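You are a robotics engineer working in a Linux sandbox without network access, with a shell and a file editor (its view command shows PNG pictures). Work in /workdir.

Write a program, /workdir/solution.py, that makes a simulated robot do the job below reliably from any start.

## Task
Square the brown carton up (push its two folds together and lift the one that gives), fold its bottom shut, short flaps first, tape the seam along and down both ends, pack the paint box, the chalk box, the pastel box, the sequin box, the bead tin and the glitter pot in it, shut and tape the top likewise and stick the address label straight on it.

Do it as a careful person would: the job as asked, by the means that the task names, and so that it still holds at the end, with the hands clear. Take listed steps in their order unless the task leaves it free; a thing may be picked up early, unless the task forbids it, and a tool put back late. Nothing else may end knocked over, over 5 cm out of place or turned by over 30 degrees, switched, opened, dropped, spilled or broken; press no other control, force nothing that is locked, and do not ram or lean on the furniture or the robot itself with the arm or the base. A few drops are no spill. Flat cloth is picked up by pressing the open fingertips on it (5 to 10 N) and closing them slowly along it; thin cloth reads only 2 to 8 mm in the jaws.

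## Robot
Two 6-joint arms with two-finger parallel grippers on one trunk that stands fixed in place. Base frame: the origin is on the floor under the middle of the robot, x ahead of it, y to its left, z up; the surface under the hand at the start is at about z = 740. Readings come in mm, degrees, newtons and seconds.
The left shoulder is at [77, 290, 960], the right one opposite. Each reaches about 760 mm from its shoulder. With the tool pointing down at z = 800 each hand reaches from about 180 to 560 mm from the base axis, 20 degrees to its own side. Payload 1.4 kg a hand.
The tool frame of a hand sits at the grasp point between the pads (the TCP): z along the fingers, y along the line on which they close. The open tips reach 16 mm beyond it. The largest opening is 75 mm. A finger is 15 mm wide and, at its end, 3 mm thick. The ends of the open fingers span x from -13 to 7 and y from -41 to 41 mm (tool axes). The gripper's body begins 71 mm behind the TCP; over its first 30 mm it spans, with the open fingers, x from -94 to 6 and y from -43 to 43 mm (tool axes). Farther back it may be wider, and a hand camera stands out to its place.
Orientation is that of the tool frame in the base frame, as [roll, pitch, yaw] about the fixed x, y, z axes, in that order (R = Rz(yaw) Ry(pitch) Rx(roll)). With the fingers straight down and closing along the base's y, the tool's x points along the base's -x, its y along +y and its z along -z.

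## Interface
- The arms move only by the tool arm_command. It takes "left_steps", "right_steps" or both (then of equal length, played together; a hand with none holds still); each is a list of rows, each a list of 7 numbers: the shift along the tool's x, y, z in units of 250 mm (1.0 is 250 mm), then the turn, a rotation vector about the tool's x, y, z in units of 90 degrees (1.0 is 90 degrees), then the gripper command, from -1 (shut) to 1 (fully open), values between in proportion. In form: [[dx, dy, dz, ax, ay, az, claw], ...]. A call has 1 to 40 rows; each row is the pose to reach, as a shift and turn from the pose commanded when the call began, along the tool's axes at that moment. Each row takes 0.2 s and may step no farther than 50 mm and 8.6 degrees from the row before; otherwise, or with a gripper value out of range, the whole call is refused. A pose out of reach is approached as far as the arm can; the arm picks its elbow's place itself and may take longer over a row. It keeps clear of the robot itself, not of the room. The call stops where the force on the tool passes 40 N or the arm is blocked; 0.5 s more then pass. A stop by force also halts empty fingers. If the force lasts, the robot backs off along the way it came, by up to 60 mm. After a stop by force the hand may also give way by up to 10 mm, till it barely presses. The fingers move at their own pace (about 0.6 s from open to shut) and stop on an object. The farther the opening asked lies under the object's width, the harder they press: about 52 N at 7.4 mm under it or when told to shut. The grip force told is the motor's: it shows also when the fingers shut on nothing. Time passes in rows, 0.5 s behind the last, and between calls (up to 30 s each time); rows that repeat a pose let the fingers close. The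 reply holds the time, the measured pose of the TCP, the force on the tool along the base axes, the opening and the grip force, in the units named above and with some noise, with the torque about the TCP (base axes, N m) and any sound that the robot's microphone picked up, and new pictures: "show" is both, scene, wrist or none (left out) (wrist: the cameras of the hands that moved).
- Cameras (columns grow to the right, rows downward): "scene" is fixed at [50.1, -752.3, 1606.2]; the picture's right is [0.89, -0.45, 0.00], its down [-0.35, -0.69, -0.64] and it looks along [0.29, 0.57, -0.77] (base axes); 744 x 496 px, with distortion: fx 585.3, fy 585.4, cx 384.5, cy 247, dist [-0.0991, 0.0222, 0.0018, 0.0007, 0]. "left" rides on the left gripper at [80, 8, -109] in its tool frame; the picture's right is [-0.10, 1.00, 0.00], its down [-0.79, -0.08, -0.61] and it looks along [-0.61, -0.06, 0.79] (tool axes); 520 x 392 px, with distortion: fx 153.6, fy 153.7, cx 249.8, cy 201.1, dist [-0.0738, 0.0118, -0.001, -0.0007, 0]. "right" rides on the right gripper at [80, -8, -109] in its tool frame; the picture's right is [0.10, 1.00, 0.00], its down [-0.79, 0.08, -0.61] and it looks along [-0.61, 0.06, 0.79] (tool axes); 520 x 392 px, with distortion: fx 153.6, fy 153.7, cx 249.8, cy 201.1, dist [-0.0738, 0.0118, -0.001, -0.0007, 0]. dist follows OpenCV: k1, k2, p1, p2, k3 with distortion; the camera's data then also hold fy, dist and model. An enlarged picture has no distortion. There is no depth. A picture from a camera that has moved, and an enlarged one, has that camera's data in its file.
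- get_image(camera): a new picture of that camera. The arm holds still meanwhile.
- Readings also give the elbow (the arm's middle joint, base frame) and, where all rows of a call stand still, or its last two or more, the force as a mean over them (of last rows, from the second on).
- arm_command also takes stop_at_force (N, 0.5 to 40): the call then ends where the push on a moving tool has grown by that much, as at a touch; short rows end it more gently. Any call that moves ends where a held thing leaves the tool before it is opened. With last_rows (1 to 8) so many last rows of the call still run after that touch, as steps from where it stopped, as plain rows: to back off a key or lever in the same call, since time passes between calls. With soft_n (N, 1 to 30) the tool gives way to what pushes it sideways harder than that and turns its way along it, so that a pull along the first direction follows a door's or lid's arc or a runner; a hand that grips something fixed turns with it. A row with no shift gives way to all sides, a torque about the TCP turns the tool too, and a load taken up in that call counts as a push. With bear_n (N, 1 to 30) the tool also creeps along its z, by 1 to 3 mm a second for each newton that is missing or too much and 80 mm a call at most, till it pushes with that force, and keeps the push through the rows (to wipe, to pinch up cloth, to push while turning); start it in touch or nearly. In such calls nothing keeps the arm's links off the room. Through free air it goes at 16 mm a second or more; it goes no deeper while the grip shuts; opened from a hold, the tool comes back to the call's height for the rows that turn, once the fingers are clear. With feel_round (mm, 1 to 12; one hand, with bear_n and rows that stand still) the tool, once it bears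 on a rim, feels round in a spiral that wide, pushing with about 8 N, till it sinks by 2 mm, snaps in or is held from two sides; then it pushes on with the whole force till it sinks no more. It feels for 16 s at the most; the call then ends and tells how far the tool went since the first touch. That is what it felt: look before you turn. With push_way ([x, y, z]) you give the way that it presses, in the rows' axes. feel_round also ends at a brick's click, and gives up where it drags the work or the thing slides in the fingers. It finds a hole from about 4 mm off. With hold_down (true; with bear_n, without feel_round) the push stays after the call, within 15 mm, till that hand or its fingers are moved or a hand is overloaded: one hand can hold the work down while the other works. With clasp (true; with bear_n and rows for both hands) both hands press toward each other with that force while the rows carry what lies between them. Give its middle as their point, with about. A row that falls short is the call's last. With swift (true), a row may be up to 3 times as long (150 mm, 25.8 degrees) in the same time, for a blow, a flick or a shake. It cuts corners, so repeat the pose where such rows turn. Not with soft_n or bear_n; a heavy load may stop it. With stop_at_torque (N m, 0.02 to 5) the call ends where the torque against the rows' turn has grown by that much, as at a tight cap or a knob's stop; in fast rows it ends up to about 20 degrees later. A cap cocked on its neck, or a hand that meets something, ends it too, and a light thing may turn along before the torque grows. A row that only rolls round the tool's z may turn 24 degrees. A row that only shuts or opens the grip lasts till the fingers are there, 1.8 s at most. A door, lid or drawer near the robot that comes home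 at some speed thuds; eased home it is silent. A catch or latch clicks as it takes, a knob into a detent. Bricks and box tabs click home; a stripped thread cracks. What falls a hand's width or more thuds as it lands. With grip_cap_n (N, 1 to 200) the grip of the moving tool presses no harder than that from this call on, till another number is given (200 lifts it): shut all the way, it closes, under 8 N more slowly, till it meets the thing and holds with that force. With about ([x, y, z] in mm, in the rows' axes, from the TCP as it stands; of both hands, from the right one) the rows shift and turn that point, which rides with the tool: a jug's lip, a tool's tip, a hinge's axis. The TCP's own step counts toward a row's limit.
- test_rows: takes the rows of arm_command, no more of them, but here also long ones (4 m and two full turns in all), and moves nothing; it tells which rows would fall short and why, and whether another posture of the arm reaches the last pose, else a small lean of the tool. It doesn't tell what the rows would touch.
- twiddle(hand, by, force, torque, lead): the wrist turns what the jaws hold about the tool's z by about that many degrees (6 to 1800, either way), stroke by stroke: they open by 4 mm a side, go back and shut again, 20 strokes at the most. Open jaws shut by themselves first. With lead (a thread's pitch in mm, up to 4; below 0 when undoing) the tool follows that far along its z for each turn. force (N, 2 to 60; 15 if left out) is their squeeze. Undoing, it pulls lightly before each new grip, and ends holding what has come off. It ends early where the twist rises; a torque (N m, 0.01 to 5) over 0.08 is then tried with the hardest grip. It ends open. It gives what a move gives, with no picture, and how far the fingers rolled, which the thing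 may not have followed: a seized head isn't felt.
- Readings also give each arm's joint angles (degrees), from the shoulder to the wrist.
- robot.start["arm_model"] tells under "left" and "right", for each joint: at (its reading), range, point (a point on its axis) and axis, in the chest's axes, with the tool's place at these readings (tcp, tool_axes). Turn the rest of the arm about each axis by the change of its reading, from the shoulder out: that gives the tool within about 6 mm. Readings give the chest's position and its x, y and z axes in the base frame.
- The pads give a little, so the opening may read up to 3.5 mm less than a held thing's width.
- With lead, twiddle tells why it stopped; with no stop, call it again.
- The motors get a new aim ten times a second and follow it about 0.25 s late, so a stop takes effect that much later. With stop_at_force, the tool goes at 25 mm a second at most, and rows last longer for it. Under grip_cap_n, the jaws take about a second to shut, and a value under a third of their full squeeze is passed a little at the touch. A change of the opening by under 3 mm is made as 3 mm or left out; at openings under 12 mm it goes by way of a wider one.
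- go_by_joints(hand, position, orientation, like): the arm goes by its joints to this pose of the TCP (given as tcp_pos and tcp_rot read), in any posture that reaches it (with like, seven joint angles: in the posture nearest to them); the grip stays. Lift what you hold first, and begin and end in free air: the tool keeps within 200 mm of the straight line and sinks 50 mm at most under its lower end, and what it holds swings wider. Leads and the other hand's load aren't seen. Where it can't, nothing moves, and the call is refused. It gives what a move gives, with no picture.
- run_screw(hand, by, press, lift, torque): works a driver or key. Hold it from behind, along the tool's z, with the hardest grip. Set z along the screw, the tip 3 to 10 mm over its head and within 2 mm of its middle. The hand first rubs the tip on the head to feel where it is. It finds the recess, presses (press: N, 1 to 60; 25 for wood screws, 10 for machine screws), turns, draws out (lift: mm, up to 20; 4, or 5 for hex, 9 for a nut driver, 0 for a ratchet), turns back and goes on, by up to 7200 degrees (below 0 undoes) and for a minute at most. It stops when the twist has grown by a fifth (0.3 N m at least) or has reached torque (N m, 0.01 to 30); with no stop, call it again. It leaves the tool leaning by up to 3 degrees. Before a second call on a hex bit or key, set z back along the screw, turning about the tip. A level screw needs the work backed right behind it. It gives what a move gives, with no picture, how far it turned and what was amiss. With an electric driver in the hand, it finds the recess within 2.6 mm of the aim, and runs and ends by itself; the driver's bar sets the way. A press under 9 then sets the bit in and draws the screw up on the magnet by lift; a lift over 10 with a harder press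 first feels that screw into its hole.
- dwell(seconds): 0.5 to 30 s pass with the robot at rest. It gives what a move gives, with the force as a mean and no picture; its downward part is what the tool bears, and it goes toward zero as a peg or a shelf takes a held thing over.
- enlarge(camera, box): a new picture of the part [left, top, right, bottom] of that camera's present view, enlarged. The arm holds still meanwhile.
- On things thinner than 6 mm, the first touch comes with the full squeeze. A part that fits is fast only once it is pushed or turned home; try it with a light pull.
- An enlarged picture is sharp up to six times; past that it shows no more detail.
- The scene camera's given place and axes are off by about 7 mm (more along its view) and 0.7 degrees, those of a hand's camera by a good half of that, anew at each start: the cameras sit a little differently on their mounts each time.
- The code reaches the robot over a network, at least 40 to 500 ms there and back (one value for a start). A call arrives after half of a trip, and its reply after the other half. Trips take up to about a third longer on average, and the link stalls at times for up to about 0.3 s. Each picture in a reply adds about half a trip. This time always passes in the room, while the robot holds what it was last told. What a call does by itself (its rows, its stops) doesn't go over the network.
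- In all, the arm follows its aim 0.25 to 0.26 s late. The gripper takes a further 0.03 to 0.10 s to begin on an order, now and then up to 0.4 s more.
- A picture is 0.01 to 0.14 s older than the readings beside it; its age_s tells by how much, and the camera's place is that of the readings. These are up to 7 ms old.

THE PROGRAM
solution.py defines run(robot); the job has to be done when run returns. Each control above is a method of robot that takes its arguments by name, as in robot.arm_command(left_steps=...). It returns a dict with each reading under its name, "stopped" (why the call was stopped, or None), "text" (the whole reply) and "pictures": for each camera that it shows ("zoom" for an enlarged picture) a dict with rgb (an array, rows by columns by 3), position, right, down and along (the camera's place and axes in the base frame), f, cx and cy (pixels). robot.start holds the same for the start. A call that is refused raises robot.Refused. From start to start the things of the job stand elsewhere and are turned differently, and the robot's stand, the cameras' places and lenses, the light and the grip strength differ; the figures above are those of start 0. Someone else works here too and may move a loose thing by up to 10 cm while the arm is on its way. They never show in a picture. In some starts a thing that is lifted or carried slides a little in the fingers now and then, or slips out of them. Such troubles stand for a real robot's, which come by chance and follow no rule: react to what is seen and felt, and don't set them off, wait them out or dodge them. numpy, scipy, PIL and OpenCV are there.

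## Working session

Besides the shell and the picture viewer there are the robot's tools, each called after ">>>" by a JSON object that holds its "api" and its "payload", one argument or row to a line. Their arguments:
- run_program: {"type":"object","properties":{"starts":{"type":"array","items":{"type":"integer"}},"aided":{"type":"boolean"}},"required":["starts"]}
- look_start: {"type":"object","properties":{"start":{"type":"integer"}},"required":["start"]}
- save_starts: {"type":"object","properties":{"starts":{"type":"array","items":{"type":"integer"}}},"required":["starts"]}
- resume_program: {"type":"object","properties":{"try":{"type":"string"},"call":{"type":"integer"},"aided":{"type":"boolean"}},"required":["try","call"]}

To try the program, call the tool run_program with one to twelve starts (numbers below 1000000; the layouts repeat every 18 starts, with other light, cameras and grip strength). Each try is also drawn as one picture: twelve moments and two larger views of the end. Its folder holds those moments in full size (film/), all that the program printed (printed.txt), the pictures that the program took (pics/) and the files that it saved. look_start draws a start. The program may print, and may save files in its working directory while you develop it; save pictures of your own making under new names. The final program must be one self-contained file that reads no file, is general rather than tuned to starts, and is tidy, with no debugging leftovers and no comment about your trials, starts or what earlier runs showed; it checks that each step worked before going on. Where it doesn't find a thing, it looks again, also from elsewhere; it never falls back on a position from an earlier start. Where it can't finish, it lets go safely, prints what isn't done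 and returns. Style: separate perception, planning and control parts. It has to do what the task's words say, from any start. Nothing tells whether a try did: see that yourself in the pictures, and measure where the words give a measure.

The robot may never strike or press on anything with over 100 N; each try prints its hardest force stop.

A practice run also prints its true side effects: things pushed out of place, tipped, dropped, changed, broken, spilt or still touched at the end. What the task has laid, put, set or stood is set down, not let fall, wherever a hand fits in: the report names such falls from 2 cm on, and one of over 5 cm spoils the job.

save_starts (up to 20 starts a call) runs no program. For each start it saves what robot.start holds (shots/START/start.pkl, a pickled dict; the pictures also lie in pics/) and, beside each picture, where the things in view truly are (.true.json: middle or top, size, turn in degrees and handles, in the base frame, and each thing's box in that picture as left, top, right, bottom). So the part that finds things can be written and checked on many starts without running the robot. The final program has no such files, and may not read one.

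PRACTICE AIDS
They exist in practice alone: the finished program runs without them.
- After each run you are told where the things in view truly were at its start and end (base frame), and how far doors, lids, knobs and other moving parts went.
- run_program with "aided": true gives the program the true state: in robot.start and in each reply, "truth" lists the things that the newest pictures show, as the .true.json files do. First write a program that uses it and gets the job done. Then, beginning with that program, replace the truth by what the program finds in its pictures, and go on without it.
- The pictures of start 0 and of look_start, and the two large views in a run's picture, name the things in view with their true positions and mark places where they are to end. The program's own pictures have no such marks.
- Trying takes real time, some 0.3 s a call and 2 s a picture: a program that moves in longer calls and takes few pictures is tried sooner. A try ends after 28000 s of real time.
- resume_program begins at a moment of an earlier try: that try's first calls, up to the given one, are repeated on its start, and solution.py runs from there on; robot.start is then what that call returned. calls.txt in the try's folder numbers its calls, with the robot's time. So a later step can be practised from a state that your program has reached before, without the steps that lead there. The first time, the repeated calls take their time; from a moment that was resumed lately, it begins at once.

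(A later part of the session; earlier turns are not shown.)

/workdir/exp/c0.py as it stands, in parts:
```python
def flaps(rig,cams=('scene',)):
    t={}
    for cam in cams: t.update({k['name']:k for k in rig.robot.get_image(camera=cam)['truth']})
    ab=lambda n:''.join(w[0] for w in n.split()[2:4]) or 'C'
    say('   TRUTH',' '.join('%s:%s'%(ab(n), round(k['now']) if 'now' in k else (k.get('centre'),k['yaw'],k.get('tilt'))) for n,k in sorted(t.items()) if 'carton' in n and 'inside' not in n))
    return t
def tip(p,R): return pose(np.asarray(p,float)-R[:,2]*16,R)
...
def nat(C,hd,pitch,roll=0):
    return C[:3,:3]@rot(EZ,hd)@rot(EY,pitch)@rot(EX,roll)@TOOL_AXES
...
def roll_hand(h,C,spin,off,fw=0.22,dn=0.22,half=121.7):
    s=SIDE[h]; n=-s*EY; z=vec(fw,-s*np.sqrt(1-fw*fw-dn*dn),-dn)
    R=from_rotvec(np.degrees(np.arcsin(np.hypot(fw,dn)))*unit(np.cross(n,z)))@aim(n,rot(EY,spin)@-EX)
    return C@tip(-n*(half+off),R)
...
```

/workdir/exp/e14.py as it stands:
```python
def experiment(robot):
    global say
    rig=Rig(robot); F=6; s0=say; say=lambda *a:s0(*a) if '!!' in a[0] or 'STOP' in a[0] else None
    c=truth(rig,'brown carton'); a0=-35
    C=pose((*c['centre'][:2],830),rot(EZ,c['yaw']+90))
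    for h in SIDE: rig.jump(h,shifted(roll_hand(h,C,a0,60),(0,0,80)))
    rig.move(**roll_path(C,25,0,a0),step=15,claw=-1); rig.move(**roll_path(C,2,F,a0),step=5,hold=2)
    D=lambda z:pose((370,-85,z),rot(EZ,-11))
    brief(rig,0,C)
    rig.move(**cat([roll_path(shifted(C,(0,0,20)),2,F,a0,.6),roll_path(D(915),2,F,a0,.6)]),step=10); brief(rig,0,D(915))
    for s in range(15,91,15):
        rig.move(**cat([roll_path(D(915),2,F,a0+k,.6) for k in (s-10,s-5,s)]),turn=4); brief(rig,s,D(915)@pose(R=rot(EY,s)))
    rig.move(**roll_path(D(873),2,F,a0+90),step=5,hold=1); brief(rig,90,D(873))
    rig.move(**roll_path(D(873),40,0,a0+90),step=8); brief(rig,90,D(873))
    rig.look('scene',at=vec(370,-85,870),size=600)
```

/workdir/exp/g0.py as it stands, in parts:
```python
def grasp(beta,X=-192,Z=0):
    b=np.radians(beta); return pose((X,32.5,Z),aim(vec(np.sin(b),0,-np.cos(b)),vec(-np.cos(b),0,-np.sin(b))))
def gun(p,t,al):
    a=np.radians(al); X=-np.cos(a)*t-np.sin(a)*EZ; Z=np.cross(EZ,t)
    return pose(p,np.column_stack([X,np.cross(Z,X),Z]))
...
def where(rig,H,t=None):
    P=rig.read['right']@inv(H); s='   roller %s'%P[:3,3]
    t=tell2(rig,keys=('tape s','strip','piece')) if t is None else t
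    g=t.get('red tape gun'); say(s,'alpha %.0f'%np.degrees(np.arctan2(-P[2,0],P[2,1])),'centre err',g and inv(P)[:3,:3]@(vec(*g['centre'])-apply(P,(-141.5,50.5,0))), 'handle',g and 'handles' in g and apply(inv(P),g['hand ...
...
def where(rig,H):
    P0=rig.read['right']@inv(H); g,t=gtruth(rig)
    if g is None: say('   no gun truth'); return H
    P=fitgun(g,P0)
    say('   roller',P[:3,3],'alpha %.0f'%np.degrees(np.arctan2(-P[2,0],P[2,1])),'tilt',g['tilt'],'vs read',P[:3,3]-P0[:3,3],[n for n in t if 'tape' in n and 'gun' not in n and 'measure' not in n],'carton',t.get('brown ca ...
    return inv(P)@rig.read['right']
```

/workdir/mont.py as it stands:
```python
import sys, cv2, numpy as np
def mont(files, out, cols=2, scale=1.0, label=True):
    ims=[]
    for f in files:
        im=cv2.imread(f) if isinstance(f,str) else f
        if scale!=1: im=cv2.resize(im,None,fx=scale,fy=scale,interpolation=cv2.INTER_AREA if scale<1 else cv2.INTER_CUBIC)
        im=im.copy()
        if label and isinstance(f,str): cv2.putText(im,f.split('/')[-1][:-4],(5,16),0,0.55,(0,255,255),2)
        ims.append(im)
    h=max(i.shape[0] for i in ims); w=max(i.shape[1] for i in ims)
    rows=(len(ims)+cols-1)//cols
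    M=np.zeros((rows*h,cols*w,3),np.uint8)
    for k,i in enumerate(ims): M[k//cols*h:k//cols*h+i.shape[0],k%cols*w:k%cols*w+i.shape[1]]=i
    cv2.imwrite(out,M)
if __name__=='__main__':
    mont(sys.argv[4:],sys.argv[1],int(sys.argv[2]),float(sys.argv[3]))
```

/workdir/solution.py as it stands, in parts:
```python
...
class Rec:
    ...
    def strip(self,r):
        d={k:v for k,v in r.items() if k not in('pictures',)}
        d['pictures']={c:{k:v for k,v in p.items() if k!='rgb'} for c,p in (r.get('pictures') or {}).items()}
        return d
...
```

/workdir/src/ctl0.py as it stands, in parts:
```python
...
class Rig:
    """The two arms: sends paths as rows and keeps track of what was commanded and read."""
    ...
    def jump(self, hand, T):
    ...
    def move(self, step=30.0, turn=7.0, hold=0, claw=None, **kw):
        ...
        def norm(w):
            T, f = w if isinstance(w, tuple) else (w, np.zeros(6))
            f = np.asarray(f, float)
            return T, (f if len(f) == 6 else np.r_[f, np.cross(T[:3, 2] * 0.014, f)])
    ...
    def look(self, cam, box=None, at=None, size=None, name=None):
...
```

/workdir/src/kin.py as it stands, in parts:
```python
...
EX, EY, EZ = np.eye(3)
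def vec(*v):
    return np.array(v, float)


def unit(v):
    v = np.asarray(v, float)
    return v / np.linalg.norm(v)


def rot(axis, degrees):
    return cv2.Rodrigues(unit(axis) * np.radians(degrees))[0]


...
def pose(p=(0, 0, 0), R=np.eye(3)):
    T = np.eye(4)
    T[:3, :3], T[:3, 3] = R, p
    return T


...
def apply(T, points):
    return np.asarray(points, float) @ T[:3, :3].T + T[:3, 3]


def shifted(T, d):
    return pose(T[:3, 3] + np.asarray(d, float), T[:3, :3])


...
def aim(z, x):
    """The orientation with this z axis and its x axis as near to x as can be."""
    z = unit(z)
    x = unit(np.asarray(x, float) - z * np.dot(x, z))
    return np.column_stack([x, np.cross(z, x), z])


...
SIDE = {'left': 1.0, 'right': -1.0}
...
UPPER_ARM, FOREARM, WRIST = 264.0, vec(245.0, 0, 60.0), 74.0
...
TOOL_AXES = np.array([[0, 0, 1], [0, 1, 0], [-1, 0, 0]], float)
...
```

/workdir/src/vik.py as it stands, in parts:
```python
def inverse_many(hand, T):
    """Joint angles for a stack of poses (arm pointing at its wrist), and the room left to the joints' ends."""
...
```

```bash
cd /workdir && sed -i 's#src/kin.py src/cam0.py#src/kin.py src/vik.py src/cam0.py#' b && cat >> exp/c0.py <<'EOF'
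def roll_best(h,C,spin,off):
    fws=np.arange(-0.1,0.5,0.01); T=np.array([roll_hand(h,C,spin,off,fw=f) for f in fws]); q,m=inverse_many(h,T)
    return T[np.argmax(np.minimum(m,10)-0.1*abs(q[:,3])-20*abs(fws))]
def roll_path(C,off,f,spin,lift=0.0):
    return {h:(roll_best(h,C,spin,off),-SIDE[h]*C[:3,1]*f+EZ*lift) for h in SIDE}
EOF
sed -i 's/shifted(roll_hand(h,C,a0,60),(0,0,80))/roll_best(h,shifted(C,(0,0,80)),a0,60)/' exp/e14.py; ./b exp/g0.py exp/c0.py exp/e14.py
```

```text
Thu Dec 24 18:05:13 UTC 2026
```

>>> {"api": "resume_program", "payload": {
  "try": "009_start4",
  "call": 51,
  "aided": true
}}

```text
start 4: the program ran to its end; ended at 116 s after 45 calls; force stops 0; side effects: none; picture: runs/029_start4/film.png
truly, at the start (base frame, mm): brown carton middle [441.0, -61.0, 742.0], turned -110.0 degrees; paint box middle [465.0, 187.0, 754.0], turned 158.0 degrees; brown carton inside top [400.0, -45.0, 828.0], turned -110.0 degrees; chalk box middle [345.0, 187.0, 751.0], turned -102.0 degrees; pastel box middle [447.0, 299.0, 750.0], turned -51.0 degrees; sequin box middle [589.0, 113.0, 752.0], turned 129.0 degrees; bead tin middle [569.0, 216.0, 752.0], turned -116.0 degrees; glitter pot middle [677.0, 190.0, 756.0], turned 167.0 degrees; address label middle [681.0, -525.0, 815.0], turned -95.0 degrees; wooden gift tray middle [350.0, 480.0, 755.0], turned -90.0 degrees; round tape measure middle [394.0, 658.0, 752.0], turned 90.0 degrees; brown carton back bottom flap middle [294.0, -187.0, 752.0], turned to 0.0 degrees (shut 90.0, open 0.0); ribbon roll middle [220.0, 658.0, 753.0], turned 90.0 degrees; needle case middle [451.0, 658.0, 763.0], turned 90.0 degrees; brown carton right bottom flap middle [285.0, -221.0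, 745.0], turned to -0.0 degrees (shut 90.0, open 0.0); brown carton back wall middle [382.0, -220.0, 752.0], turned to 178.0 degrees (shut 90.0, open 0.0)
truly, at the end (base frame, mm): brown carton middle [287.0, -59.0, 876.0], turned -102.0 degrees; paint box middle [477.0, 213.0, 754.0], turned 146.0 degrees; chalk box middle [345.0, 187.0, 751.0], turned -102.0 degrees; pastel box middle [448.0, 300.0, 750.0], turned -50.0 degrees; glitter pot middle [677.0, 190.0, 756.0], turned 167.0 degrees; address label middle [681.0, -525.0, 815.0], turned -95.0 degrees; brown carton left wall middle [396.0, 37.0, 876.0], turned to 86.3 degrees (shut 90.0, open 0.0); brown carton right wall middle [345.0, -202.0, 876.0], turned to 86.3 degrees (shut 90.0, open 0.0); brown carton left top flap middle [395.0, 36.0, 787.0], turned to 1.2 degrees (shut 90.0, open 0.0); brown carton right bottom flap middle [345.0, -202.0, 966.0], turned to -0.3 degrees (shut 90.0, open 0.0); brown carton right top flap middle [345.0, -202.0, 787.0], turned to 0.1 degrees (shut 90.0, open 0.0); brown carton left bottom flap middle [396.0, 37.0, 966.0], turned to 0.2 degrees (shut 90.0, open 0.0); brown carton back bottom flap middle [454.0, -105.0, 970.0], turned to 0.1 degrees (shut 90.0, open 0.0); brown carton front top flap middle [288.0, -60.0, 783.0], turned to 1.3 degrees (shut 90.0, open 0.0); brown carton front bottom flap middle [287.0, -59.0, 970.0], turned to 0.7 degrees (shut 90.0, open 0.0); red tape gun middle [446.0, -473.0, 769.0], turned 23.0 degrees
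truly, parts that move: brown carton back bottom flap turns from 90 (shut) to 0 (open) degrees: 0 at the start, 0 to 0.1 on the way, 0.1 at the end; brown carton right bottom flap turns from 90 (shut) to 0 (open) degrees: -0 at the start, -0.3 to -0 on the way, -0.3 at the end; brown carton back wall turns from 90 (shut) to 0 (open) degrees: 178 at the start, 92.2 to 178 on the way, 93.6 at the end; brown carton right wall turns from 90 (shut) to 0 (open) degrees: 86.6 at the start, 86.3 to 87.8 on the way, 86.3 at the end; brown carton right top flap turns from 90 (shut) to 0 (open) degrees: 0.1 at the start, 0.1 to 0.1 on the way, 0.1 at the end; brown carton left wall turns from 90 (shut) to 0 (open) degrees: 86.6 at the start, 86.3 to 87.8 on the way, 86.3 at the end; brown carton left top flap turns from 90 (shut) to 0 (open) degrees: 1.2 at the start, 1.2 to 1.2 on the way, 1.2 at the end; brown carton left bottom flap turns from 90 (shut) to 0 (open) degrees: 0.3 at the start, 0.2 to 0.3 on the way, 0.2 at the end
```

```bash
cd /workdir && ./show 2 0.8
```

```text
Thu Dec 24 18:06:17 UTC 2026
0 l [  1. 123.  -1.] tip [ -4. 120.   5.] F 4.35 r [   4. -120.   -1.] tip [   1. -125.    4.] F -3.53 0 -104.0 87.8
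0 l [  6. 126.  -8.] tip [  1. 123.  -1.] F 2.3 r [  -1. -117.   -5.] tip [  -3. -122.   -0.] F -1.1 1 -103.0 86.6
15 l [  4. 125.  -3.] tip [ -1. 123.   2.] F 4.7 r [   0. -118.   -2.] tip [  -2. -123.    1.] F -6.5 13 -102.0 86.5
30 l [  1. 126.  -0.] tip [ -2. 123.   2.] F 7.1 r [  -0. -118.   -0.] tip [  -1. -123.    1.] F -2.7 27 -101.0 86.4
45 l [  1. 126.  -1.] tip [ -2. 124.   0.] F 5.8 r [  -2. -117.    1.] tip [  -1. -122.    1.] F -6.3 41 -101.0 86.4
60 l [ -2. 125.   1.] tip [ -2. 124.   0.] F 3.3 r [  -5. -118.    2.] tip [  -0. -123.    1.] F -7.2 54 -101.0 86.4
75 l [ -4. 126.   2.] tip [ -2. 123.   0.] F 4.9 r [  -7. -118.    0.] tip [  -1. -124.   -0.] F -3.0 67 -102.0 86.4
90 l [ -5. 125.   1.] tip [ -0. 123.  -1.] F 4.0 r [ -10. -119.    1.] tip [  -1. -124.    0.] F -5.2 81 -101.0 86.4
90 l [  1. 125.   6.] tip [ -1. 123.   1.] F 3.4 r [  -0. -119.    8.] tip [  -1. -124.   -1.] F -3.0 88 -101.0 86.4
90 l [  2. 125.   3.] tip [ -1. 161.  -2.] F -0.3 r [  -2. -120.    3.] tip [   1. -161.   -2.] F -2.1 90 -102.0 86.3
```

```bash
cd /workdir && tail -2 runs/029_start4/calls.txt | cut -c1-100; cat embed.py
cat > exp/e15.py <<'EOF'
def experiment(robot):
    global say
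    rig=Rig(robot); s0=say
    S=pose((370.5,-82.5,740),rot(EZ,-12))
    def short(h,th,r=None,off=5):
        s=SIDE[h]; t=np.radians(th); r=r or np.interp(th,[0,90,140],[65,55,45]); d=vec(0,-s*np.sin(t),np.cos(t)); n=vec(0,s*np.cos(t),np.sin(t))
        p=np.radians(np.interp(th,[0,90,140],[20,48,62])); z=unit(vec(0.42,-s*np.cos(p),-np.sin(p)))
        return S@tip(vec(0,s*122,183.5)+d*r+n*off,aim(z,vec(-0.5,s*np.sin(p),-np.cos(p))))
    both=lambda ths,**k:{h:[short(h,t,**k) for t in ths] for h in SIDE}
    for h in SIDE: rig.jump(h,short(h,0,off=50))
    rig.move(**both([0],off=20),claw=-1,step=15)
    for top,wait in ((45,0),(90,0),(90,30),(115,0),(140,0)):
        rig.move(**both(range(0,top+1,5)),step=10,hold=1); flaps(rig,('scene','left','right'))
        if top in(140,): rig.look('left',at=apply(S,(0,0,180)),size=400); rig.look('scene',at=apply(S,(0,0,150)),size=500)
        if wait: robot.dwell(seconds=wait)
        say=lambda *a:None
        rig.move(**both(list(range(top,-1,-10))+[-10]),step=15); say=s0; flaps(rig,('scene','left','right'))
    robot.dwell(seconds=20); flaps(rig,('scene','left','right'))
EOF
R=29:96 ./b exp/g0.py exp/c0.py exp/e15.py
```

```text
95 115.9 s get_image
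96 116.1 s enlarge
import sys,pickle,zlib,base64,glob
t,c=sys.argv[1].split(':'); d=glob.glob(f'/workdir/runs/{int(t):03d}_*')[0]
S=pickle.load(open(d+'/states.pkl','rb')); c=int(c) if c else max(S)
open('/workdir/solution.py','a').write('\nRESUME=(%d,%r)\n'%(c,base64.b64encode(zlib.compress(pickle.dumps(S[c]))).decode()))
print('resume',d.split('/')[-1],c)
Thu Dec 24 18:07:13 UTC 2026Traceback (most recent call last):
  File "/workdir/embed.py", line 4, in <module>
    open('/workdir/solution.py','a').write('\nRESUME=(%d,%r)\n'%(c,base64.b64encode(zlib.compress(pickle.dumps(S[c]))).decode()))
                                                                                                               ~^^^
KeyError: 96
```

```bash
cd /workdir && cat > embed.py <<'EOF'
import sys,pickle,zlib,base64,glob
t,c=sys.argv[1].split(':'); d=glob.glob(f'/workdir/runs/{int(t):03d}_*')[0]
S=pickle.load(open(d+'/states.pkl','rb')); n=int(open(d+'/calls.txt').read().strip().split('\n')[-1].split()[0]); off=n-max(S); c=int(c) if c else n
open('/workdir/solution.py','a').write('\nRESUME=(%d,%r)\n'%(c,base64.b64encode(zlib.compress(pickle.dumps(S[c-off]))).decode()))
print('resume',d.split('/')[-1],c)
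EOF
R=29: ./b exp/g0.py exp/c0.py exp/e15.py
```

```text
resume 029_start4 96
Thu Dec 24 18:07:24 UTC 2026
```

>>> {"api": "resume_program", "payload": {
  "try": "029_start4",
  "call": 96,
  "aided": true
}}

```text
start 4: the program ran to its end; ended at 220 s after 50 calls; force stops 0; side effects: none; picture: runs/030_start4/film.png
truly, at the start (base frame, mm): brown carton middle [441.0, -61.0, 742.0], turned -110.0 degrees; paint box middle [465.0, 187.0, 754.0], turned 158.0 degrees; brown carton inside top [400.0, -45.0, 828.0], turned -110.0 degrees; chalk box middle [345.0, 187.0, 751.0], turned -102.0 degrees; pastel box middle [447.0, 299.0, 750.0], turned -51.0 degrees; sequin box middle [589.0, 113.0, 752.0], turned 129.0 degrees; bead tin middle [569.0, 216.0, 752.0], turned -116.0 degrees; glitter pot middle [677.0, 190.0, 756.0], turned 167.0 degrees; address label middle [681.0, -525.0, 815.0], turned -95.0 degrees; wooden gift tray middle [350.0, 480.0, 755.0], turned -90.0 degrees; round tape measure middle [394.0, 658.0, 752.0], turned 90.0 degrees; brown carton back bottom flap middle [294.0, -187.0, 752.0], turned to 0.0 degrees (shut 90.0, open 0.0); ribbon roll middle [220.0, 658.0, 753.0], turned 90.0 degrees; needle case middle [451.0, 658.0, 763.0], turned 90.0 degrees; brown carton right bottom flap middle [285.0, -221.0, 745.0], turned to -0.0 degrees (shut 90.0, open 0.0); brown carton back wall middle [382.0, -220.0, 752.0], turned to 178.0 degrees (shut 90.0, open 0.0)
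truly, at the end (base frame, mm): brown carton middle [288.0, -65.0, 876.0], turned -101.0 degrees; chalk box middle [345.0, 187.0, 751.0], turned -102.0 degrees; pastel box middle [448.0, 300.0, 750.0], turned -50.0 degrees; glitter pot middle [677.0, 190.0, 756.0], turned 167.0 degrees; address label middle [681.0, -525.0, 815.0], turned -95.0 degrees; brown carton right bottom flap middle [358.0, -169.0, 946.0], turned to 58.0 degrees (shut 90.0, open 0.0); brown carton left bottom flap middle [387.0, 1.0, 949.0], turned to 53.3 degrees (shut 90.0, open 0.0); brown carton right wall middle [350.0, -204.0, 876.0], turned to 87.2 degrees (shut 90.0, open 0.0); brown carton left wall middle [395.0, 35.0, 876.0], turned to 87.2 degrees (shut 90.0, open 0.0); brown carton back bottom flap middle [458.0, -105.0, 970.0], turned to -1.5 degrees (shut 90.0, open 0.0); brown carton front bottom flap middle [287.0, -64.0, 970.0], turned to -1.5 degrees (shut 90.0, open 0.0); brown carton back wall middle [457.0, -105.0, 876.0], turned to 92.8 degrees (shut 90.0, open 0.0); brown carton left top flap middle [395.0, 34.0, 787.0], turned to 1.1 degrees (shut 90.0, open 0.0); brown carton right top flap middle [350.0, -204.0, 787.0], turned to 0.1 degrees (shut 90.0, open 0.0); brown carton back top flap middle [456.0, -104.0, 783.0], turned to 1.4 degrees (shut 90.0, open 0.0); brown carton front top flap middle [289.0, -65.0, 783.0], turned to 1.2 degrees (shut 90.0, open 0.0)
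truly, parts that move: brown carton back bottom flap turns from 90 (shut) to 0 (open) degrees: 0 at the start, -3.7 to 0.1 on the way, -1.5 at the end; brown carton right bottom flap turns from 90 (shut) to 0 (open) degrees: -0 at the start, -0.3 to 104.1 on the way, 58 at the end; brown carton back wall turns from 90 (shut) to 0 (open) degrees: 178 at the start, 92.2 to 178 on the way, 92.8 at the end; brown carton right wall turns from 90 (shut) to 0 (open) degrees: 86.6 at the start, 85 to 87.8 on the way, 87.2 at the end; brown carton right top flap turns from 90 (shut) to 0 (open) degrees: 0.1 at the start, 0.1 to 0.1 on the way, 0.1 at the end; brown carton left wall turns from 90 (shut) to 0 (open) degrees: 86.6 at the start, 85 to 87.8 on the way, 87.2 at the end; brown carton left top flap turns from 90 (shut) to 0 (open) degrees: 1.2 at the start, 1.1 to 1.2 on the way, 1.1 at the end; brown carton left bottom flap turns from 90 (shut) to 0 (open) degrees: 0.3 at the start, 0.2 to 95 on the way, 53.3 at the end
```

```bash
cd /workdir && ./show 2 0.8
```

```text
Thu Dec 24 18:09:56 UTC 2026
move 99 l [397.  72. 993.] err [ 0.  1. -1.] 0d F [1.5 0.7 0.5] o 0.0 
move 99 r [ 332. -234.  994.] err [ 0. -1.  1.] 0d F [ 2.4 -2.9  0.6] o 0.0 
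move 100 l [400.  24. 984.] err [16. 12.  6.] 4d F [0.  5.6 4.1] o 0.0 
move 100 r [ 351. -184.  982.] err [  6. -10.   4.] 3d F [-3.1 -4.7  1. ] o 0.0 
   TRUTH C:([288.0, -57.0, 876.0], -102.0, 90) bb:0 bt:0 bw:94 fb:1 ft:1 lb:23 lt:1 lw:86 rb:31 rt:0 rw:86
   TRUTH C:([287.0, -57.0, 876.0], -102.0, 90) bb:0 bt:0 bw:94 fb:1 ft:1 lb:9 lt:1 lw:86 rb:13 rt:0 rw:86
move 108 l [396.  -5. 964.] err [16.  1. 24.] 5d F [-1.6  4.3  4.1] o 0.0 
move 108 r [ 360. -159.  956.] err [12. -2. 17.] 4d F [-3.3 -4.2  5.1] o 0.0 
   TRUTH C:([293.0, -62.0, 876.0], -102.0, 90) bb:-4 bw:94 fb:-2 ft:-1 lb:58 lt:1 lw:86 rb:69 rt:0 rw:86
   TRUTH C:([281.0, -62.0, 876.0], -100.0, 90) bb:-2 bt:1 bw:95 fb:-2 ft:2 lb:29 lt:1 lw:85 rb:36 rt:0 rw:85
move 116 l [392. -11. 962.] err [11. -5. 22.] 4d F [-2.2  2.6  3.8] o 0.0 
move 116 r [ 359. -158.  955.] err [10. -1. 15.] 3d F [-1.9 -3.1  4. ] o 0.0 
   TRUTH C:([294.0, -67.0, 876.0], -100.0, 90) bb:-3 bw:93 fb:-2 ft:0 lb:62 lt:1 lw:87 rb:71 rt:0 rw:87
   TRUTH C:([285.0, -66.0, 876.0], -100.0, 90) bb:-2 bt:2 bw:93 fb:-1 ft:1 lb:36 lt:1 lw:87 rb:42 rt:0 rw:87
move 125 l [389. -13. 942.] err [  8. -13.  23.] 5d F [-1.5  1.4  4. ] o 0.0 
move 125 r [ 358. -155.  935.] err [11.  7. 16.] 4d F [-0.2 -1.3  2.2] o 0.0 
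   TRUTH C:([294.0, -66.0, 876.0], -101.0, 90) bb:-2 bw:92 fb:-2 ft:-1 lb:85 lt:1 lw:88 rb:90 rt:0 rw:88
   TRUTH C:([287.0, -65.0, 876.0], -101.0, 90) bb:-2 bt:2 bw:93 fb:-2 ft:2 lb:45 lt:1 lw:87 rb:49 rt:0 rw:87
move 133 l [400.  -3. 934.] err [ 16. -16.  29.] 7d F [-0.7  0.5  4.5] o 0.0 
move 133 r [ 361. -165.  923.] err [16. 10. 18.] 6d F [-4.1 -0.2  3.1] o 0.0 
   TRUTH C:([290.0, -65.0, 876.0], -101.0, 90) bb:-2 bt:3 bw:92 fb:-2 ft:0 lb:95 lt:1 lw:88 rb:104 rt:0 rw:88
   TRUTH C:([288.0, -65.0, 876.0], -101.0, 90) bb:-2 bt:1 bw:93 fb:-2 ft:1 lb:53 lt:1 lw:87 rb:58 rt:0 rw:87
   TRUTH C:([288.0, -65.0, 876.0], -101.0, 90) bb:-2 bt:1 bw:93 fb:-2 ft:1 lb:53 lt:1 lw:87 rb:58 rt:0 rw:87
```

```bash
cd /workdir
cat > tmp/k4.py <<'EOF'
from tools import *
import itertools
exec(open('exp/g0.py').read().split('def tell2')[0])
def way(ztop,aB):
    # (s along seam, z, allowed alphas)
    W=[(-135,ztop-55,[85,92]),(-135,ztop+5,[85,92])]+[(s,ztop+12,[a for a in range(40,96,8)]) for s in (-110,-50,0,50,110)]+[(135,ztop,aB),(135,ztop-60,aB)]
    return W
res=[]
cs=np.array([(x,y) for x in (350,400,450) for y in (-200,-150,-100,-50,0)])
for aB in ([50],):
 for ztop in (930,845):
  out=[]
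  for flip,beta,X in itertools.product((0,1),(-20,0,20,40),(-195,-240)):
    H=grasp(beta,X,0)@pose(R=rot(EZ,180*flip))
    for hd in range(0,360,15):
        t=rot(EZ,hd)@EX; M=np.full(len(cs),99.)
        for s,z,als in way(ztop,aB):
            T=np.array([[gun(vec(*c,z)+t*s,t,a)@H for a in als] for c in cs]); q,m=inverse_many('right',T)
            m=np.where(T[...,0,3]<190,-50,m)
            M=np.minimum(M,m.max(1))
        if M.max()>4: out.append((int((M>4).sum()),round(M.max()),flip,beta,X,hd,tuple(int(v) for v in cs[M.argmax()])))
  out.sort(reverse=True); print(ztop,aB,len(out))
  for o in out[:14]: print('  ',o)
  print('   noflip',[o for o in out if o[2]==0][:4])
EOF
./py tmp/k4.py
```

```text
930 [50] 46
   (15, 45, 1, 0, -240, 120, (450, -150))
   (15, 43, 1, 0, -195, 120, (450, -50))
   (15, 39, 1, 20, -195, 120, (450, -200))
   (15, 39, 1, 0, -195, 105, (450, -200))
   (15, 37, 1, 0, -240, 105, (450, -200))
   (14, 20, 1, -20, -240, 105, (400, -50))
   (13, 29, 1, 0, -195, 90, (450, -200))
   (13, 21, 1, -20, -240, 90, (450, -100))
   (13, 18, 1, -20, -240, 120, (450, 0))
   (12, 34, 1, 20, -240, 120, (450, -150))
   (10, 46, 1, 0, -240, 135, (400, -50))
   (10, 41, 1, 0, -195, 135, (450, 0))
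   (10, 39, 1, 20, -195, 135, (400, -150))
   (10, 35, 1, 0, -195, 150, (450, 0))
   noflip []
845 [50] 37
   (15, 38, 1, 20, -195, 120, (450, -200))
   (15, 38, 1, 0, -240, 120, (450, 0))
   (15, 36, 1, 20, -240, 120, (450, -200))
   (15, 32, 1, 0, -240, 105, (450, -150))
   (15, 27, 1, 0, -195, 120, (450, 0))
   (15, 25, 1, 0, -195, 105, (450, 0))
   (12, 36, 1, 40, -195, 120, (450, -200))
   (12, 30, 1, 20, -195, 105, (450, -200))
   (12, 22, 1, 0, -240, 90, (450, -200))
   (10, 44, 1, 20, -195, 135, (450, -50))
   (10, 39, 1, 20, -240, 135, (450, -50))
   (10, 35, 1, 40, -195, 135, (400, -150))
   (10, 32, 1, 40, -240, 135, (400, -100))
   (10, 31, 1, 0, -240, 135, (450, 0))
   noflip []
```

```bash
cd /workdir
cat >> exp/c0.py <<'EOF'
def quiet():
    global say
    s0=say; say=lambda *a:s0(*a) if '!!' in a[0] or 'STOP' in a[0] or 'TRUTH' in a[0] else None
    return s0
ALL=('scene','left','right')
def short(S,h,th,r=None,off=4,load=1,hz=183.5):
    s=SIDE[h]; t=np.radians(th); r=r or np.interp(th,[0,90,140],[68,60,58]); d=vec(0,-s*np.sin(t),np.cos(t)); n=vec(0,s*np.cos(t),np.sin(t))
    p=np.radians(np.interp(th,[0,90,150],[20,48,72])); z=unit(vec(np.interp(th,[0,90,150],[0.42,0.35,0.25]),-s*np.cos(p),-np.sin(p)))
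    F=load*(200+1.6*th)/r*np.clip(th/15,0,1)
    return S@tip(vec(0,s*122,hz)+d*r+n*off,aim(z,vec(-0.4,s*np.sin(p),-np.cos(p)))),-S[:3,:3]@n*F
def long_(S,h,th,off=4,load=1,hz=187.5):
    s=SIDE[h]; t=np.radians(th); r=66; d=vec(s*np.sin(t),0,np.cos(t)); n=vec(-s*np.cos(t),0,np.sin(t))
    if h=='right': R=nat(np.eye(4),35,np.interp(th,[0,90],[58,50])); off+=20*np.tan(np.radians(max(0,28-th)))
    else: R=nat(np.eye(4),-50,np.interp(th,[0,90],[25,45]))
    F=load*(280+2.2*th)/r*np.clip(th/15,0,1)
    return S@tip(vec(-s*86,s*np.clip(th,0,70)*0.75,hz)+d*r+n*off,R),-S[:3,:3]@n*F
EOF
cat > exp/e16.py <<'EOF'
def experiment(robot):
    rig=Rig(robot); S=pose((372.5,-84.5,740),rot(EZ,-11))
    both=lambda f,ths,**k:{h:[f(S,h,t,**k) for t in ths] for h in SIDE}
    rig.move(**both(short,range(0,51,10),load=0),step=15)
    rig.move(**both(short,range(55,121,5)),step=10,hold=1); flaps(rig,ALL)
    for top in (135,150,160):
        rig.move(**both(short,range(top-10,top+1,5)),step=10,hold=1); flaps(rig,ALL)
    rig.look('scene',at=apply(S,(0,0,150)),size=500)
    rig.move(**both(short,range(150,50,-10),load=0),step=15); flaps(rig,ALL)
    rig.move(**{h:shifted(short(S,h,40)[0],(0,SIDE[h]*20,50)) for h in SIDE})
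    up=lambda h:shifted(long_(S,h,0,off=25)[0],(0,0,45))
    rig.move(**{h:up(h) for h in SIDE})
    rig.move(**both(long_,[0],off=15),step=10); flaps(rig,ALL)
    for top in (20,50,90):
        rig.move(**both(long_,range({20:0,50:25,90:55}[top],top+1,5)),step=10,hold=1); flaps(rig,ALL)
        rig.look('scene',at=apply(S,(0,0,150)),size=500)
    rig.move(**both(long_,range(80,20,-10),load=0),step=15); flaps(rig,ALL)
    rig.move(**{h:shifted(rig.aimed[h],(0,SIDE[h]*90,40)) for h in SIDE}); flaps(rig,ALL)
    rig.look('scene',at=apply(S,(0,0,150)),size=500); rig.look('left',at=apply(S,(0,0,180)),size=400)
EOF
R=30: ./b exp/g0.py exp/c0.py exp/e16.py
```

```text
resume 030_start4 146
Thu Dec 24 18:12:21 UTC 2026
```

>>> {"api": "resume_program", "payload": {
  "try": "030_start4",
  "call": 146,
  "aided": true
}}

```text
start 4: the program ran to its end; ended at 259 s after 53 calls; force stops 0; side effects: none; picture: runs/031_start4/film.png
truly, at the start (base frame, mm): brown carton middle [441.0, -61.0, 742.0], turned -110.0 degrees; paint box middle [465.0, 187.0, 754.0], turned 158.0 degrees; brown carton inside top [400.0, -45.0, 828.0], turned -110.0 degrees; chalk box middle [345.0, 187.0, 751.0], turned -102.0 degrees; pastel box middle [447.0, 299.0, 750.0], turned -51.0 degrees; sequin box middle [589.0, 113.0, 752.0], turned 129.0 degrees; bead tin middle [569.0, 216.0, 752.0], turned -116.0 degrees; glitter pot middle [677.0, 190.0, 756.0], turned 167.0 degrees; address label middle [681.0, -525.0, 815.0], turned -95.0 degrees; wooden gift tray middle [350.0, 480.0, 755.0], turned -90.0 degrees; round tape measure middle [394.0, 658.0, 752.0], turned 90.0 degrees; brown carton back bottom flap middle [294.0, -187.0, 752.0], turned to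 0.0 degrees (shut 90.0, open 0.0); ribbon roll middle [220.0, 658.0, 753.0], turned 90.0 degrees; needle case middle [451.0, 658.0, 763.0], turned 90.0 degrees; brown carton right bottom flap middle [285.0, -221.0, 745.0], turned to -0.0 degrees (shut 90.0, open 0.0); brown carton back wall middle [382.0, -220.0, 752.0], turned to 178.0 degrees (shut 90.0, open 0.0)
truly, at the end (base frame, mm): brown carton middle [328.0, -60.0, 876.0], turned -142.0 degrees; paint box middle [477.0, 213.0, 754.0], turned 146.0 degrees; chalk box middle [345.0, 187.0, 751.0], turned -102.0 degrees; pastel box middle [448.0, 300.0, 750.0], turned -50.0 degrees; bead tin middle [569.0, 216.0, 752.0], turned -116.0 degrees; glitter pot middle [677.0, 190.0, 756.0], turned 167.0 degrees; address label middle [681.0, -525.0, 815.0], turned -95.0 degrees; brown carton back bottom flap middle [421.0, -167.0, 956.0], turned to 48.3 degrees (shut 90.0, open 0.0); brown carton front bottom flap middle [329.0, -61.0, 970.0], turned to 1.5 degrees (shut 90.0, open 0.0); brown carton right bottom flap middle [321.0, -174.0, 920.0], turned to 93.7 degrees (shut 90.0, open 0.0); brown carton back wall middle [441.0, -193.0, 876.0], turned to 87.9 degrees (shut 90.0, open 0.0); brown carton left bottom flap middle [447.0, -79.0, 920.0], turned to 93.9 degrees (shut 90.0, open 0.0); brown carton right wall middle [289.0, -202.0, 876.0], turned to 92.1 degrees (shut 90.0, open 0.0); brown carton left wall middle [480.0, -51.0, 876.0], turned to 92.1 degrees (shut 90.0, open 0.0); brown carton back top flap middle [440.0, -192.0, 783.0], turned to 1.5 degrees (shut 90.0, open 0.0); brown carton front top flap middle [328.0, -60.0, 783.0], turned to -1.0 degrees (shut 90.0, open 0.0)
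truly, parts that move: brown carton back bottom flap turns from 90 (shut) to 0 (open) degrees: 0 at the start, -3.7 to 90.4 on the way, 48.3 at the end; brown carton right bottom flap turns from 90 (shut) to 0 (open) degrees: -0 at the start, -0.3 to 158.1 on the way, 93.7 at the end; brown carton back wall turns from 90 (shut) to 0 (open) degrees: 178 at the start, 87.9 to 178 on the way, 87.9 at the end; brown carton left wall turns from 90 (shut) to 0 (open) degrees: 86.3 at the start, 85 to 92.1 on the way, 92.1 at the end; brown carton right wall turns from 90 (shut) to 0 (open) degrees: 86.3 at the start, 85 to 92.1 on the way, 92.1 at the end; brown carton left top flap turns from 90 (shut) to 0 (open) degrees: 1.2 at the start, 1.1 to 1.2 on the way, 1.1 at the end; brown carton right top flap turns from 90 (shut) to 0 (open) degrees: 0.1 at the start, 0.1 to 0.1 on the way, 0.1 at the end; brown carton left bottom flap turns from 90 (shut) to 0 (open) degrees: 0.2 at the start, 0.2 to 157.7 on the way, 93.9 at the end
```

```bash
cd /workdir && ./show 3 0.7
```

```text
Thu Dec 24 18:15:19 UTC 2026
move 147 l [383.   5. 977.] err [-1.  2.  1.] 0d F [-4.9  2.9 -0.9] o 0.0 
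move 147 r [ 351. -171.  978.] err [ 1. -1.  1.] 0d F [-3.6  0.6 -2.9] o 0.0 
move 148 l [377.   6. 899.] err [ -5.  14. -12.] 4d F [-1.4 -0.9  1.9] o 0.0 
move 148 r [ 342. -169.  899.] err [-12. -11. -12.] 4d F [-0.2  1.6  1.8] o 0.0 
   TRUTH C:([287.0, -65.0, 876.0], -101.0, 90) bb:-2 bt:1 bw:92 fb:-2 ft:1 lb:141 lt:1 lw:88 rb:134 rt:0 rw:88
move 152 l [380.  13. 893.] err [-5. 14. -7.] 3d F [-2.3 -1.6  4.5] o 0.0 
move 152 r [ 339. -182.  887.] err [-13. -16. -12.] 5d F [-4.2  0.4 -0.2] o 0.0 
   TRUTH C:([287.0, -65.0, 876.0], -101.0, 90) bb:-2 bt:1 bw:92 fb:-2 ft:1 lb:153 lt:1 lw:88 rb:154 rt:0 rw:88
move 156 l [384.  16. 891.] err [-3.  7.  1.] 1d F [-2.6 -6.2  4.1] o 0.0 
move 156 r [ 341. -185.  886.] err [-9. -9. -4.] 3d F [0.5 3.9 2.3] o 0.0 
   TRUTH C:([291.0, -65.0, 876.0], -101.0, 90) bb:-2 bt:4 bw:92 fb:-2 ft:-1 lb:158 lt:1 lw:88 rb:158 rt:0 rw:88
move 160 l [387.  16. 890.] err [-2. -1.  5.] 1d F [-1.4 -9.9  5.3] o 0.0 
move 160 r [ 345. -186.  886.] err [-4. -1.  1.] 2d F [1.6 9.5 5.3] o 0.0 
   TRUTH C:([294.0, -66.0, 876.0], -101.0, 90) bb:-2 bt:6 bw:92 fb:-2 ft:-3 lb:157 lt:1 lw:88 rb:157 rt:0 rw:88
move 165 l [381.  -4. 965.] err [-1. -0. -2.] 1d F [ 0.2 -0.8  1. ] o 0.0 
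move 165 r [ 351. -163.  967.] err [-0.  0. -1.] 0d F [0.9 1.4 0.3] o 0.0 
   TRUTH C:([291.0, -65.0, 876.0], -101.0, 90) bb:-1 bt:2 bw:92 fb:-1 ft:0 lb:100 lt:1 lw:88 rb:100 rt:0 rw:88
move 169 l [ 386.   32. 1032.] err [ 1.  0. -2.] 0d F [ 4.5 -2.8  0.6] o 0.0 
move 169 r [ 348. -198. 1030.] err [-0. -0. -3.] 1d F [-2.4  1.1 -3.4] o 0.0 
move 170 l [ 255.  -50. 1044.] err [-1.  0. -1.] 1d F [1.2 0.  0.4] o 0.0 
move 170 r [ 482. -113. 1053.] err [-2. -2.  1.] 1d F [-6.6 -2.6 -5.6] o 0.0 
move 171 l [ 265.  -52. 1002.] err [-1.  1.  2.] 0d F [-0.5  0.6  1.1] o 0.0 
move 171 r [ 474. -110. 1004.] err [-0. -1. -3.] 1d F [3.5 1.1 1.5] o 0.0 
   TRUTH C:([291.0, -65.0, 876.0], -101.0, 90) bb:-1 bt:2 bw:92 fb:-1 ft:0 lb:100 lt:1 lw:88 rb:100 rt:0 rw:88
move 175 l [300. -43. 997.] err [-2.  1. -1.] 0d F [-4.  -1.3  2.2] o 0.0 
move 175 r [ 428. -118.  999.] err [-2. -2. -6.] 1d F [ 5.9 -0.7  2.1] o 0.0 
   TRUTH C:([303.0, -51.0, 876.0], -115.0, 90) bb:25 bt:1 bw:92 fb:13 ft:0 lb:96 lw:88 rb:96 rw:88
move 180 l [328.  -5. 949.] err [ -8.  24. -33.] 8d F [-3.3  3.1  0.2] o 0.0 
move 180 r [ 393. -141.  982.] err [-1. -9. -4.] 2d F [ 4.9 -1.1  5. ] o 0.0 
   TRUTH C:([312.0, -55.0, 876.0], -132.0, 90) bb:49 bw:92 fb:4 ft:1 lb:96 lt:1 lw:88 rb:96 rw:88
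move 185 l [344.  -4. 931.] err [-14.  15. -12.] 5d F [-4.3  4.7  7.7] o 0.0 
move 185 r [ 372. -154.  939.] err [ -0. -10.  -5.] 3d F [ 1.6 -1.2  6.6] o 0.0 
   TRUTH C:([318.0, -62.0, 876.0], -135.0, 90) bb:90 bw:92 fb:8 lb:94 lw:88 rb:94 rw:88
move 190 l [315. -39. 994.] err [ 1.  1. -1.] 0d F [ 3.4 -1.9  0.7] o 0.0 
move 190 r [ 416. -123. 1001.] err [ 0. -2.  1.] 0d F [-5.5 -2.5 -3.3] o 0.0 
   TRUTH C:([328.0, -60.0, 876.0], -142.0, 90) bb:48 bw:88 fb:2 ft:-1 lb:94 lw:92 rb:94 rw:92
move 194 l [ 315.   50. 1033.] err [ 1. -0. -2.] 0d F [ 2.7 -3.2  2.9] o 0.0 
move 194 r [ 416. -211. 1037.] err [ 0. -0. -2.] 0d F [-0.7 -0.3 -1.6] o 0.0 
   TRUTH C:([328.0, -60.0, 876.0], -142.0, 90) bb:48 bt:2 bw:88 fb:2 lb:94 lw:92 rb:94 rw:92
```

View /workdir/tmp/a.png

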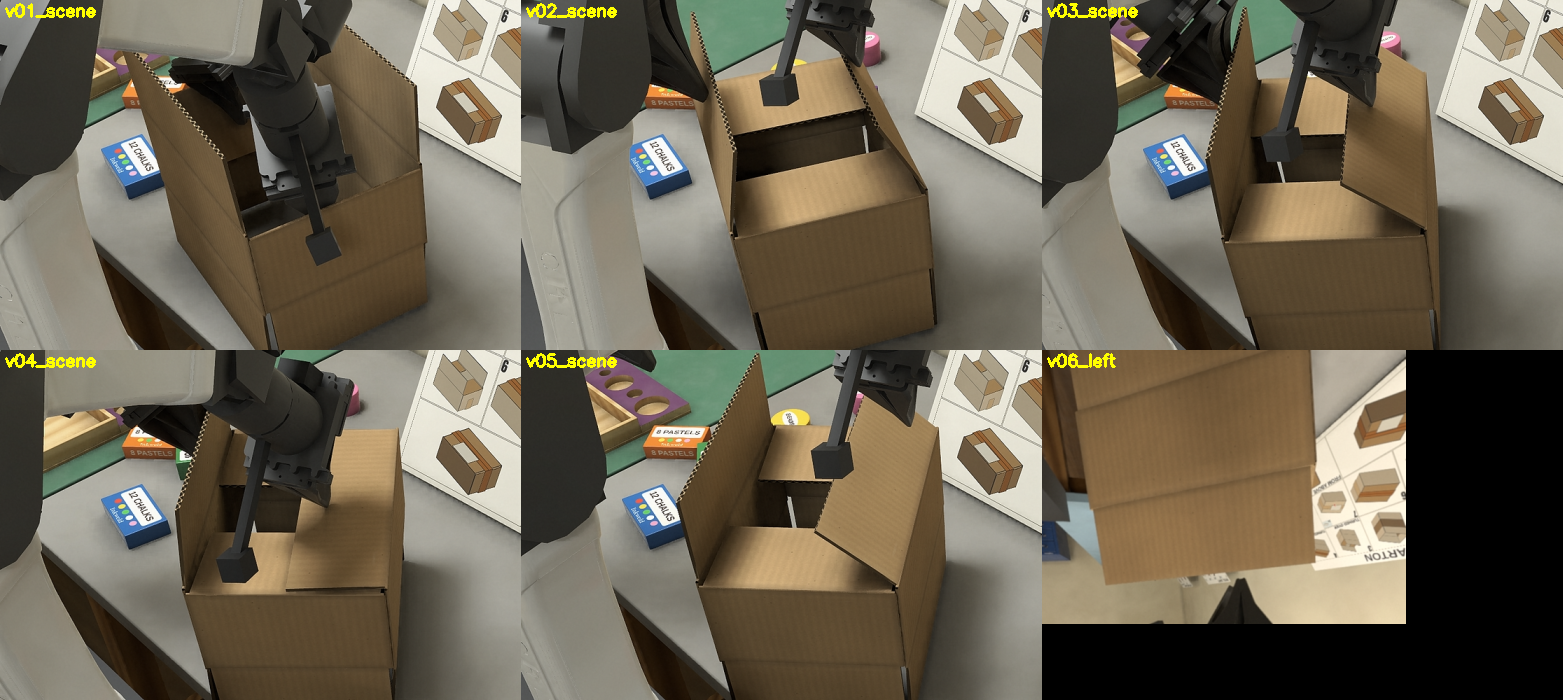

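```bash
cd /workdir
cat > src/body.py <<'EOF'

def hand_balls(opening):
    """The gripper as balls (x, y, z, radius) in the tool frame; the two fingertips come first."""
    half = opening / 2
    finger = [(0.5, 1.5, 11, 5), (-5, 3, -2, 10), (-7, 6, -20, 14), (-28, 6, -23, 13), (-12, 8, -45, 19), (-45, 8, -42, 16),
              (-72, 8, -54, 13), (-45, 8, -62, 18), (-87, 8, -64, 11)]
    balls = [(x, s * (half + y), z, r) for x, y, z, r in finger for s in (1, -1)]
    balls += [(x, y, -86, 17) for x in (-79, -44, -9) for y in (-28, 0, 28)]
    balls += [(-44, 0, z, 32) for z in (-112, -140, -168)] + [(85, 0, -122, 23), (48, 0, -122, 11), (18, 0, -122, 11)]
    return np.array(balls, float)


def arm_balls(hand, T, opening=0.0):
    """Gripper, wrist and forearm as balls in the base frame for a stack of poses, and the room left to the joints' ends."""
    q, room = inverse_many(hand, T)
    balls = hand_balls(opening)
    centres = T[..., None, :3, 3] + np.einsum('...ij,kj->...ki', T[..., :3, :3], balls[:, :3])
    a, upper, pitch = np.radians([-SIDE[hand] * q[..., 0], q[..., 1], q[..., 1] + q[..., 2] + q[..., 3] - 90])
    out = np.stack([np.cos(a), np.sin(a), 0 * a], -1)
    elbow = vec(60, 300 * SIDE[hand], 960) + out * (20 + UPPER_ARM * np.sin(upper))[..., None] + EZ * (UPPER_ARM * np.cos(upper))[..., None]
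    wrist = T[..., :3, 3] - T[..., :3, :3] @ vec(44, 0, 166.3) - WRIST * (out * np.cos(pitch)[..., None] - EZ * np.sin(pitch)[..., None])
    fore = np.stack([wrist + (elbow - wrist) * s for s in (0, 0.25, 0.5, 0.75, 1)], -2)
    return np.concatenate([centres, fore], -2), np.r_[balls[:, 3], [45] * 5], room


def box_distance(points, frame, half):
    """Signed distance from a box, given by the pose of its middle and its half sizes."""
    d = np.abs((points - frame[:3, 3]) @ frame[:3, :3]) - half
    return np.linalg.norm(np.maximum(d, 0), axis=-1) + np.minimum(d.max(-1), 0)


def ball_distance(a, ra, b, rb):
    return (np.linalg.norm(a[..., :, None, :] - b[..., None, :, :], axis=-1) - ra[:, None] - rb).min((-1, -2))
EOF
echo "exec(open('/workdir/src/body.py').read())" >> tools.py
sed -i 's#src/vik.py#src/vik.py src/body.py#' b
cat > opt.py <<'EOF'
from tools import *
exec(open('exp/c0.py').read())
from scipy.optimize import differential_evolution
def ori(hd,pitch,roll):
    a=np.stack(np.broadcast_arrays(hd,pitch,roll),-1); sh=a.shape[:-1]
    return (Rotation.from_euler('ZYX',a.reshape(-1,3),degrees=True).as_matrix()@TOOL_AXES).reshape(*sh,3,3)
def poses(S,p,R):
    T=np.zeros(R.shape[:-2]+(4,4)); T[...,:3,:3]=R; T[...,:3,3]=p-16*R[...,2]; T[...,3,3]=1
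    return S@T
def carton_boxes(S,hz,sl,sr,ln,lf):
    B=[(S@pose((0,0,hz/2)),vec(85,120,hz/2))]
    for s,a in((1,sl),(-1,sr)):
        if a<85: B.append((S@pose((0,s*120,hz-4),rot(EX,s*a))@pose((0,0,42.5)),vec(82,1.75,42.5)))
    for s,a in((-1,ln),(1,lf)): B.append((S@pose((s*85,0,hz),rot(EY,-s*a))@pose((0,0,42.5)),vec(1.75,117,42.5)))
    return B
def de(cost,bounds,seed=0,it=150):
    r=differential_evolution(lambda x:cost(x.T),bounds,vectorized=True,updating='deferred',maxiter=it,popsize=12,seed=seed,tol=1e-4,polish=False)
    return r.x,r.fun
EOF
cat > tmp/o1.py <<'EOF'
from opt import *
# long flaps: knots at th=0,40,85 for each hand
for hz in (187.5,102.5):
  for yaw in (-10,25):
    S=pose((375,-90,740),rot(EZ,yaw)); ths=[0,20,40,60,85]; kn=[0,40,85]
    far='right' if yaw<10 else 'left'
    def ev(x):
        x=x.reshape(-1,2,3,3); M=[];Cc=[];D=[]
        for th in ths:
            w=np.array([np.interp(th,kn,e) for e in np.eye(3)]); t=np.radians(th); B=carton_boxes(S,hz,90,90,th,th); bl={}
            for i,h in enumerate(SIDE):
                s=-1 if h==far else 1; d=vec(s*np.sin(t),0,np.cos(t)); n=vec(-s*np.cos(t),0,np.sin(t))
                a=np.einsum('k,nkj->nj',w,x[:,i]); T=poses(S,vec(-s*86,0,hz)+d*70+n*5,ori(*a.T))
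                c,r,m=arm_balls(h,T); bl[h]=(c,r); M.append(m)
                Cc.append(np.min([(box_distance(c[:,6:],*b)-r[6:]).min(1) for b in B],0))
            D.append(ball_distance(*bl['left'],*bl['right']))
        return np.min(M,0),np.min(Cc,0),np.min(D,0),np.abs(np.diff(x,axis=2)).sum((1,2,3))
    def cost(x):
        m,c,d,v=ev(x); return -np.minimum(np.minimum(m,2*c),np.minimum(d,25))+0.01*v
    x,f=de(cost,[(-120,0),(0,90),(-150,150)]*3+[(0,120),(0,90),(-150,150)]*3,it=250)
    print(hz,yaw,far,[v.round() for v in ev(x[None])],x.round().reshape(2,9))
EOF
time ./py tmp/o1.py
```

```text
187.5 -10 right [array([30.]), array([13.]), array([27.]), array([8.])] [[-24.  13.  -6. -24.  12.  -7. -22.  13.  -7.]
 [ 86.  45.  57.  86.  45.  58.  88.  46.  57.]]
187.5 25 left [array([34.]), array([14.]), array([25.]), array([5.])] [[-103.   31.  -65. -104.   32.  -65. -104.   32.  -65.]
 [  11.   60.   29.   11.   59.   29.   11.   59.   29.]]
102.5 -10 right [array([32.]), array([18.]), array([26.]), array([8.])] [[-29.  35.   6. -29.  35.   8. -28.  34.   9.]
 [ 98.  42.  45.  98.  42.  46.  98.  43.  46.]]
102.5 25 left [array([36.]), array([14.]), array([26.]), array([8.])] [[-102.   30.  -58. -101.   31.  -58. -102.   31.  -58.]
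 [  34.   49.   21.   35.   49.   23.   34.   48.   22.]]
real	2m36.866s
user	2m10.358s
sys	0m26.575s
```

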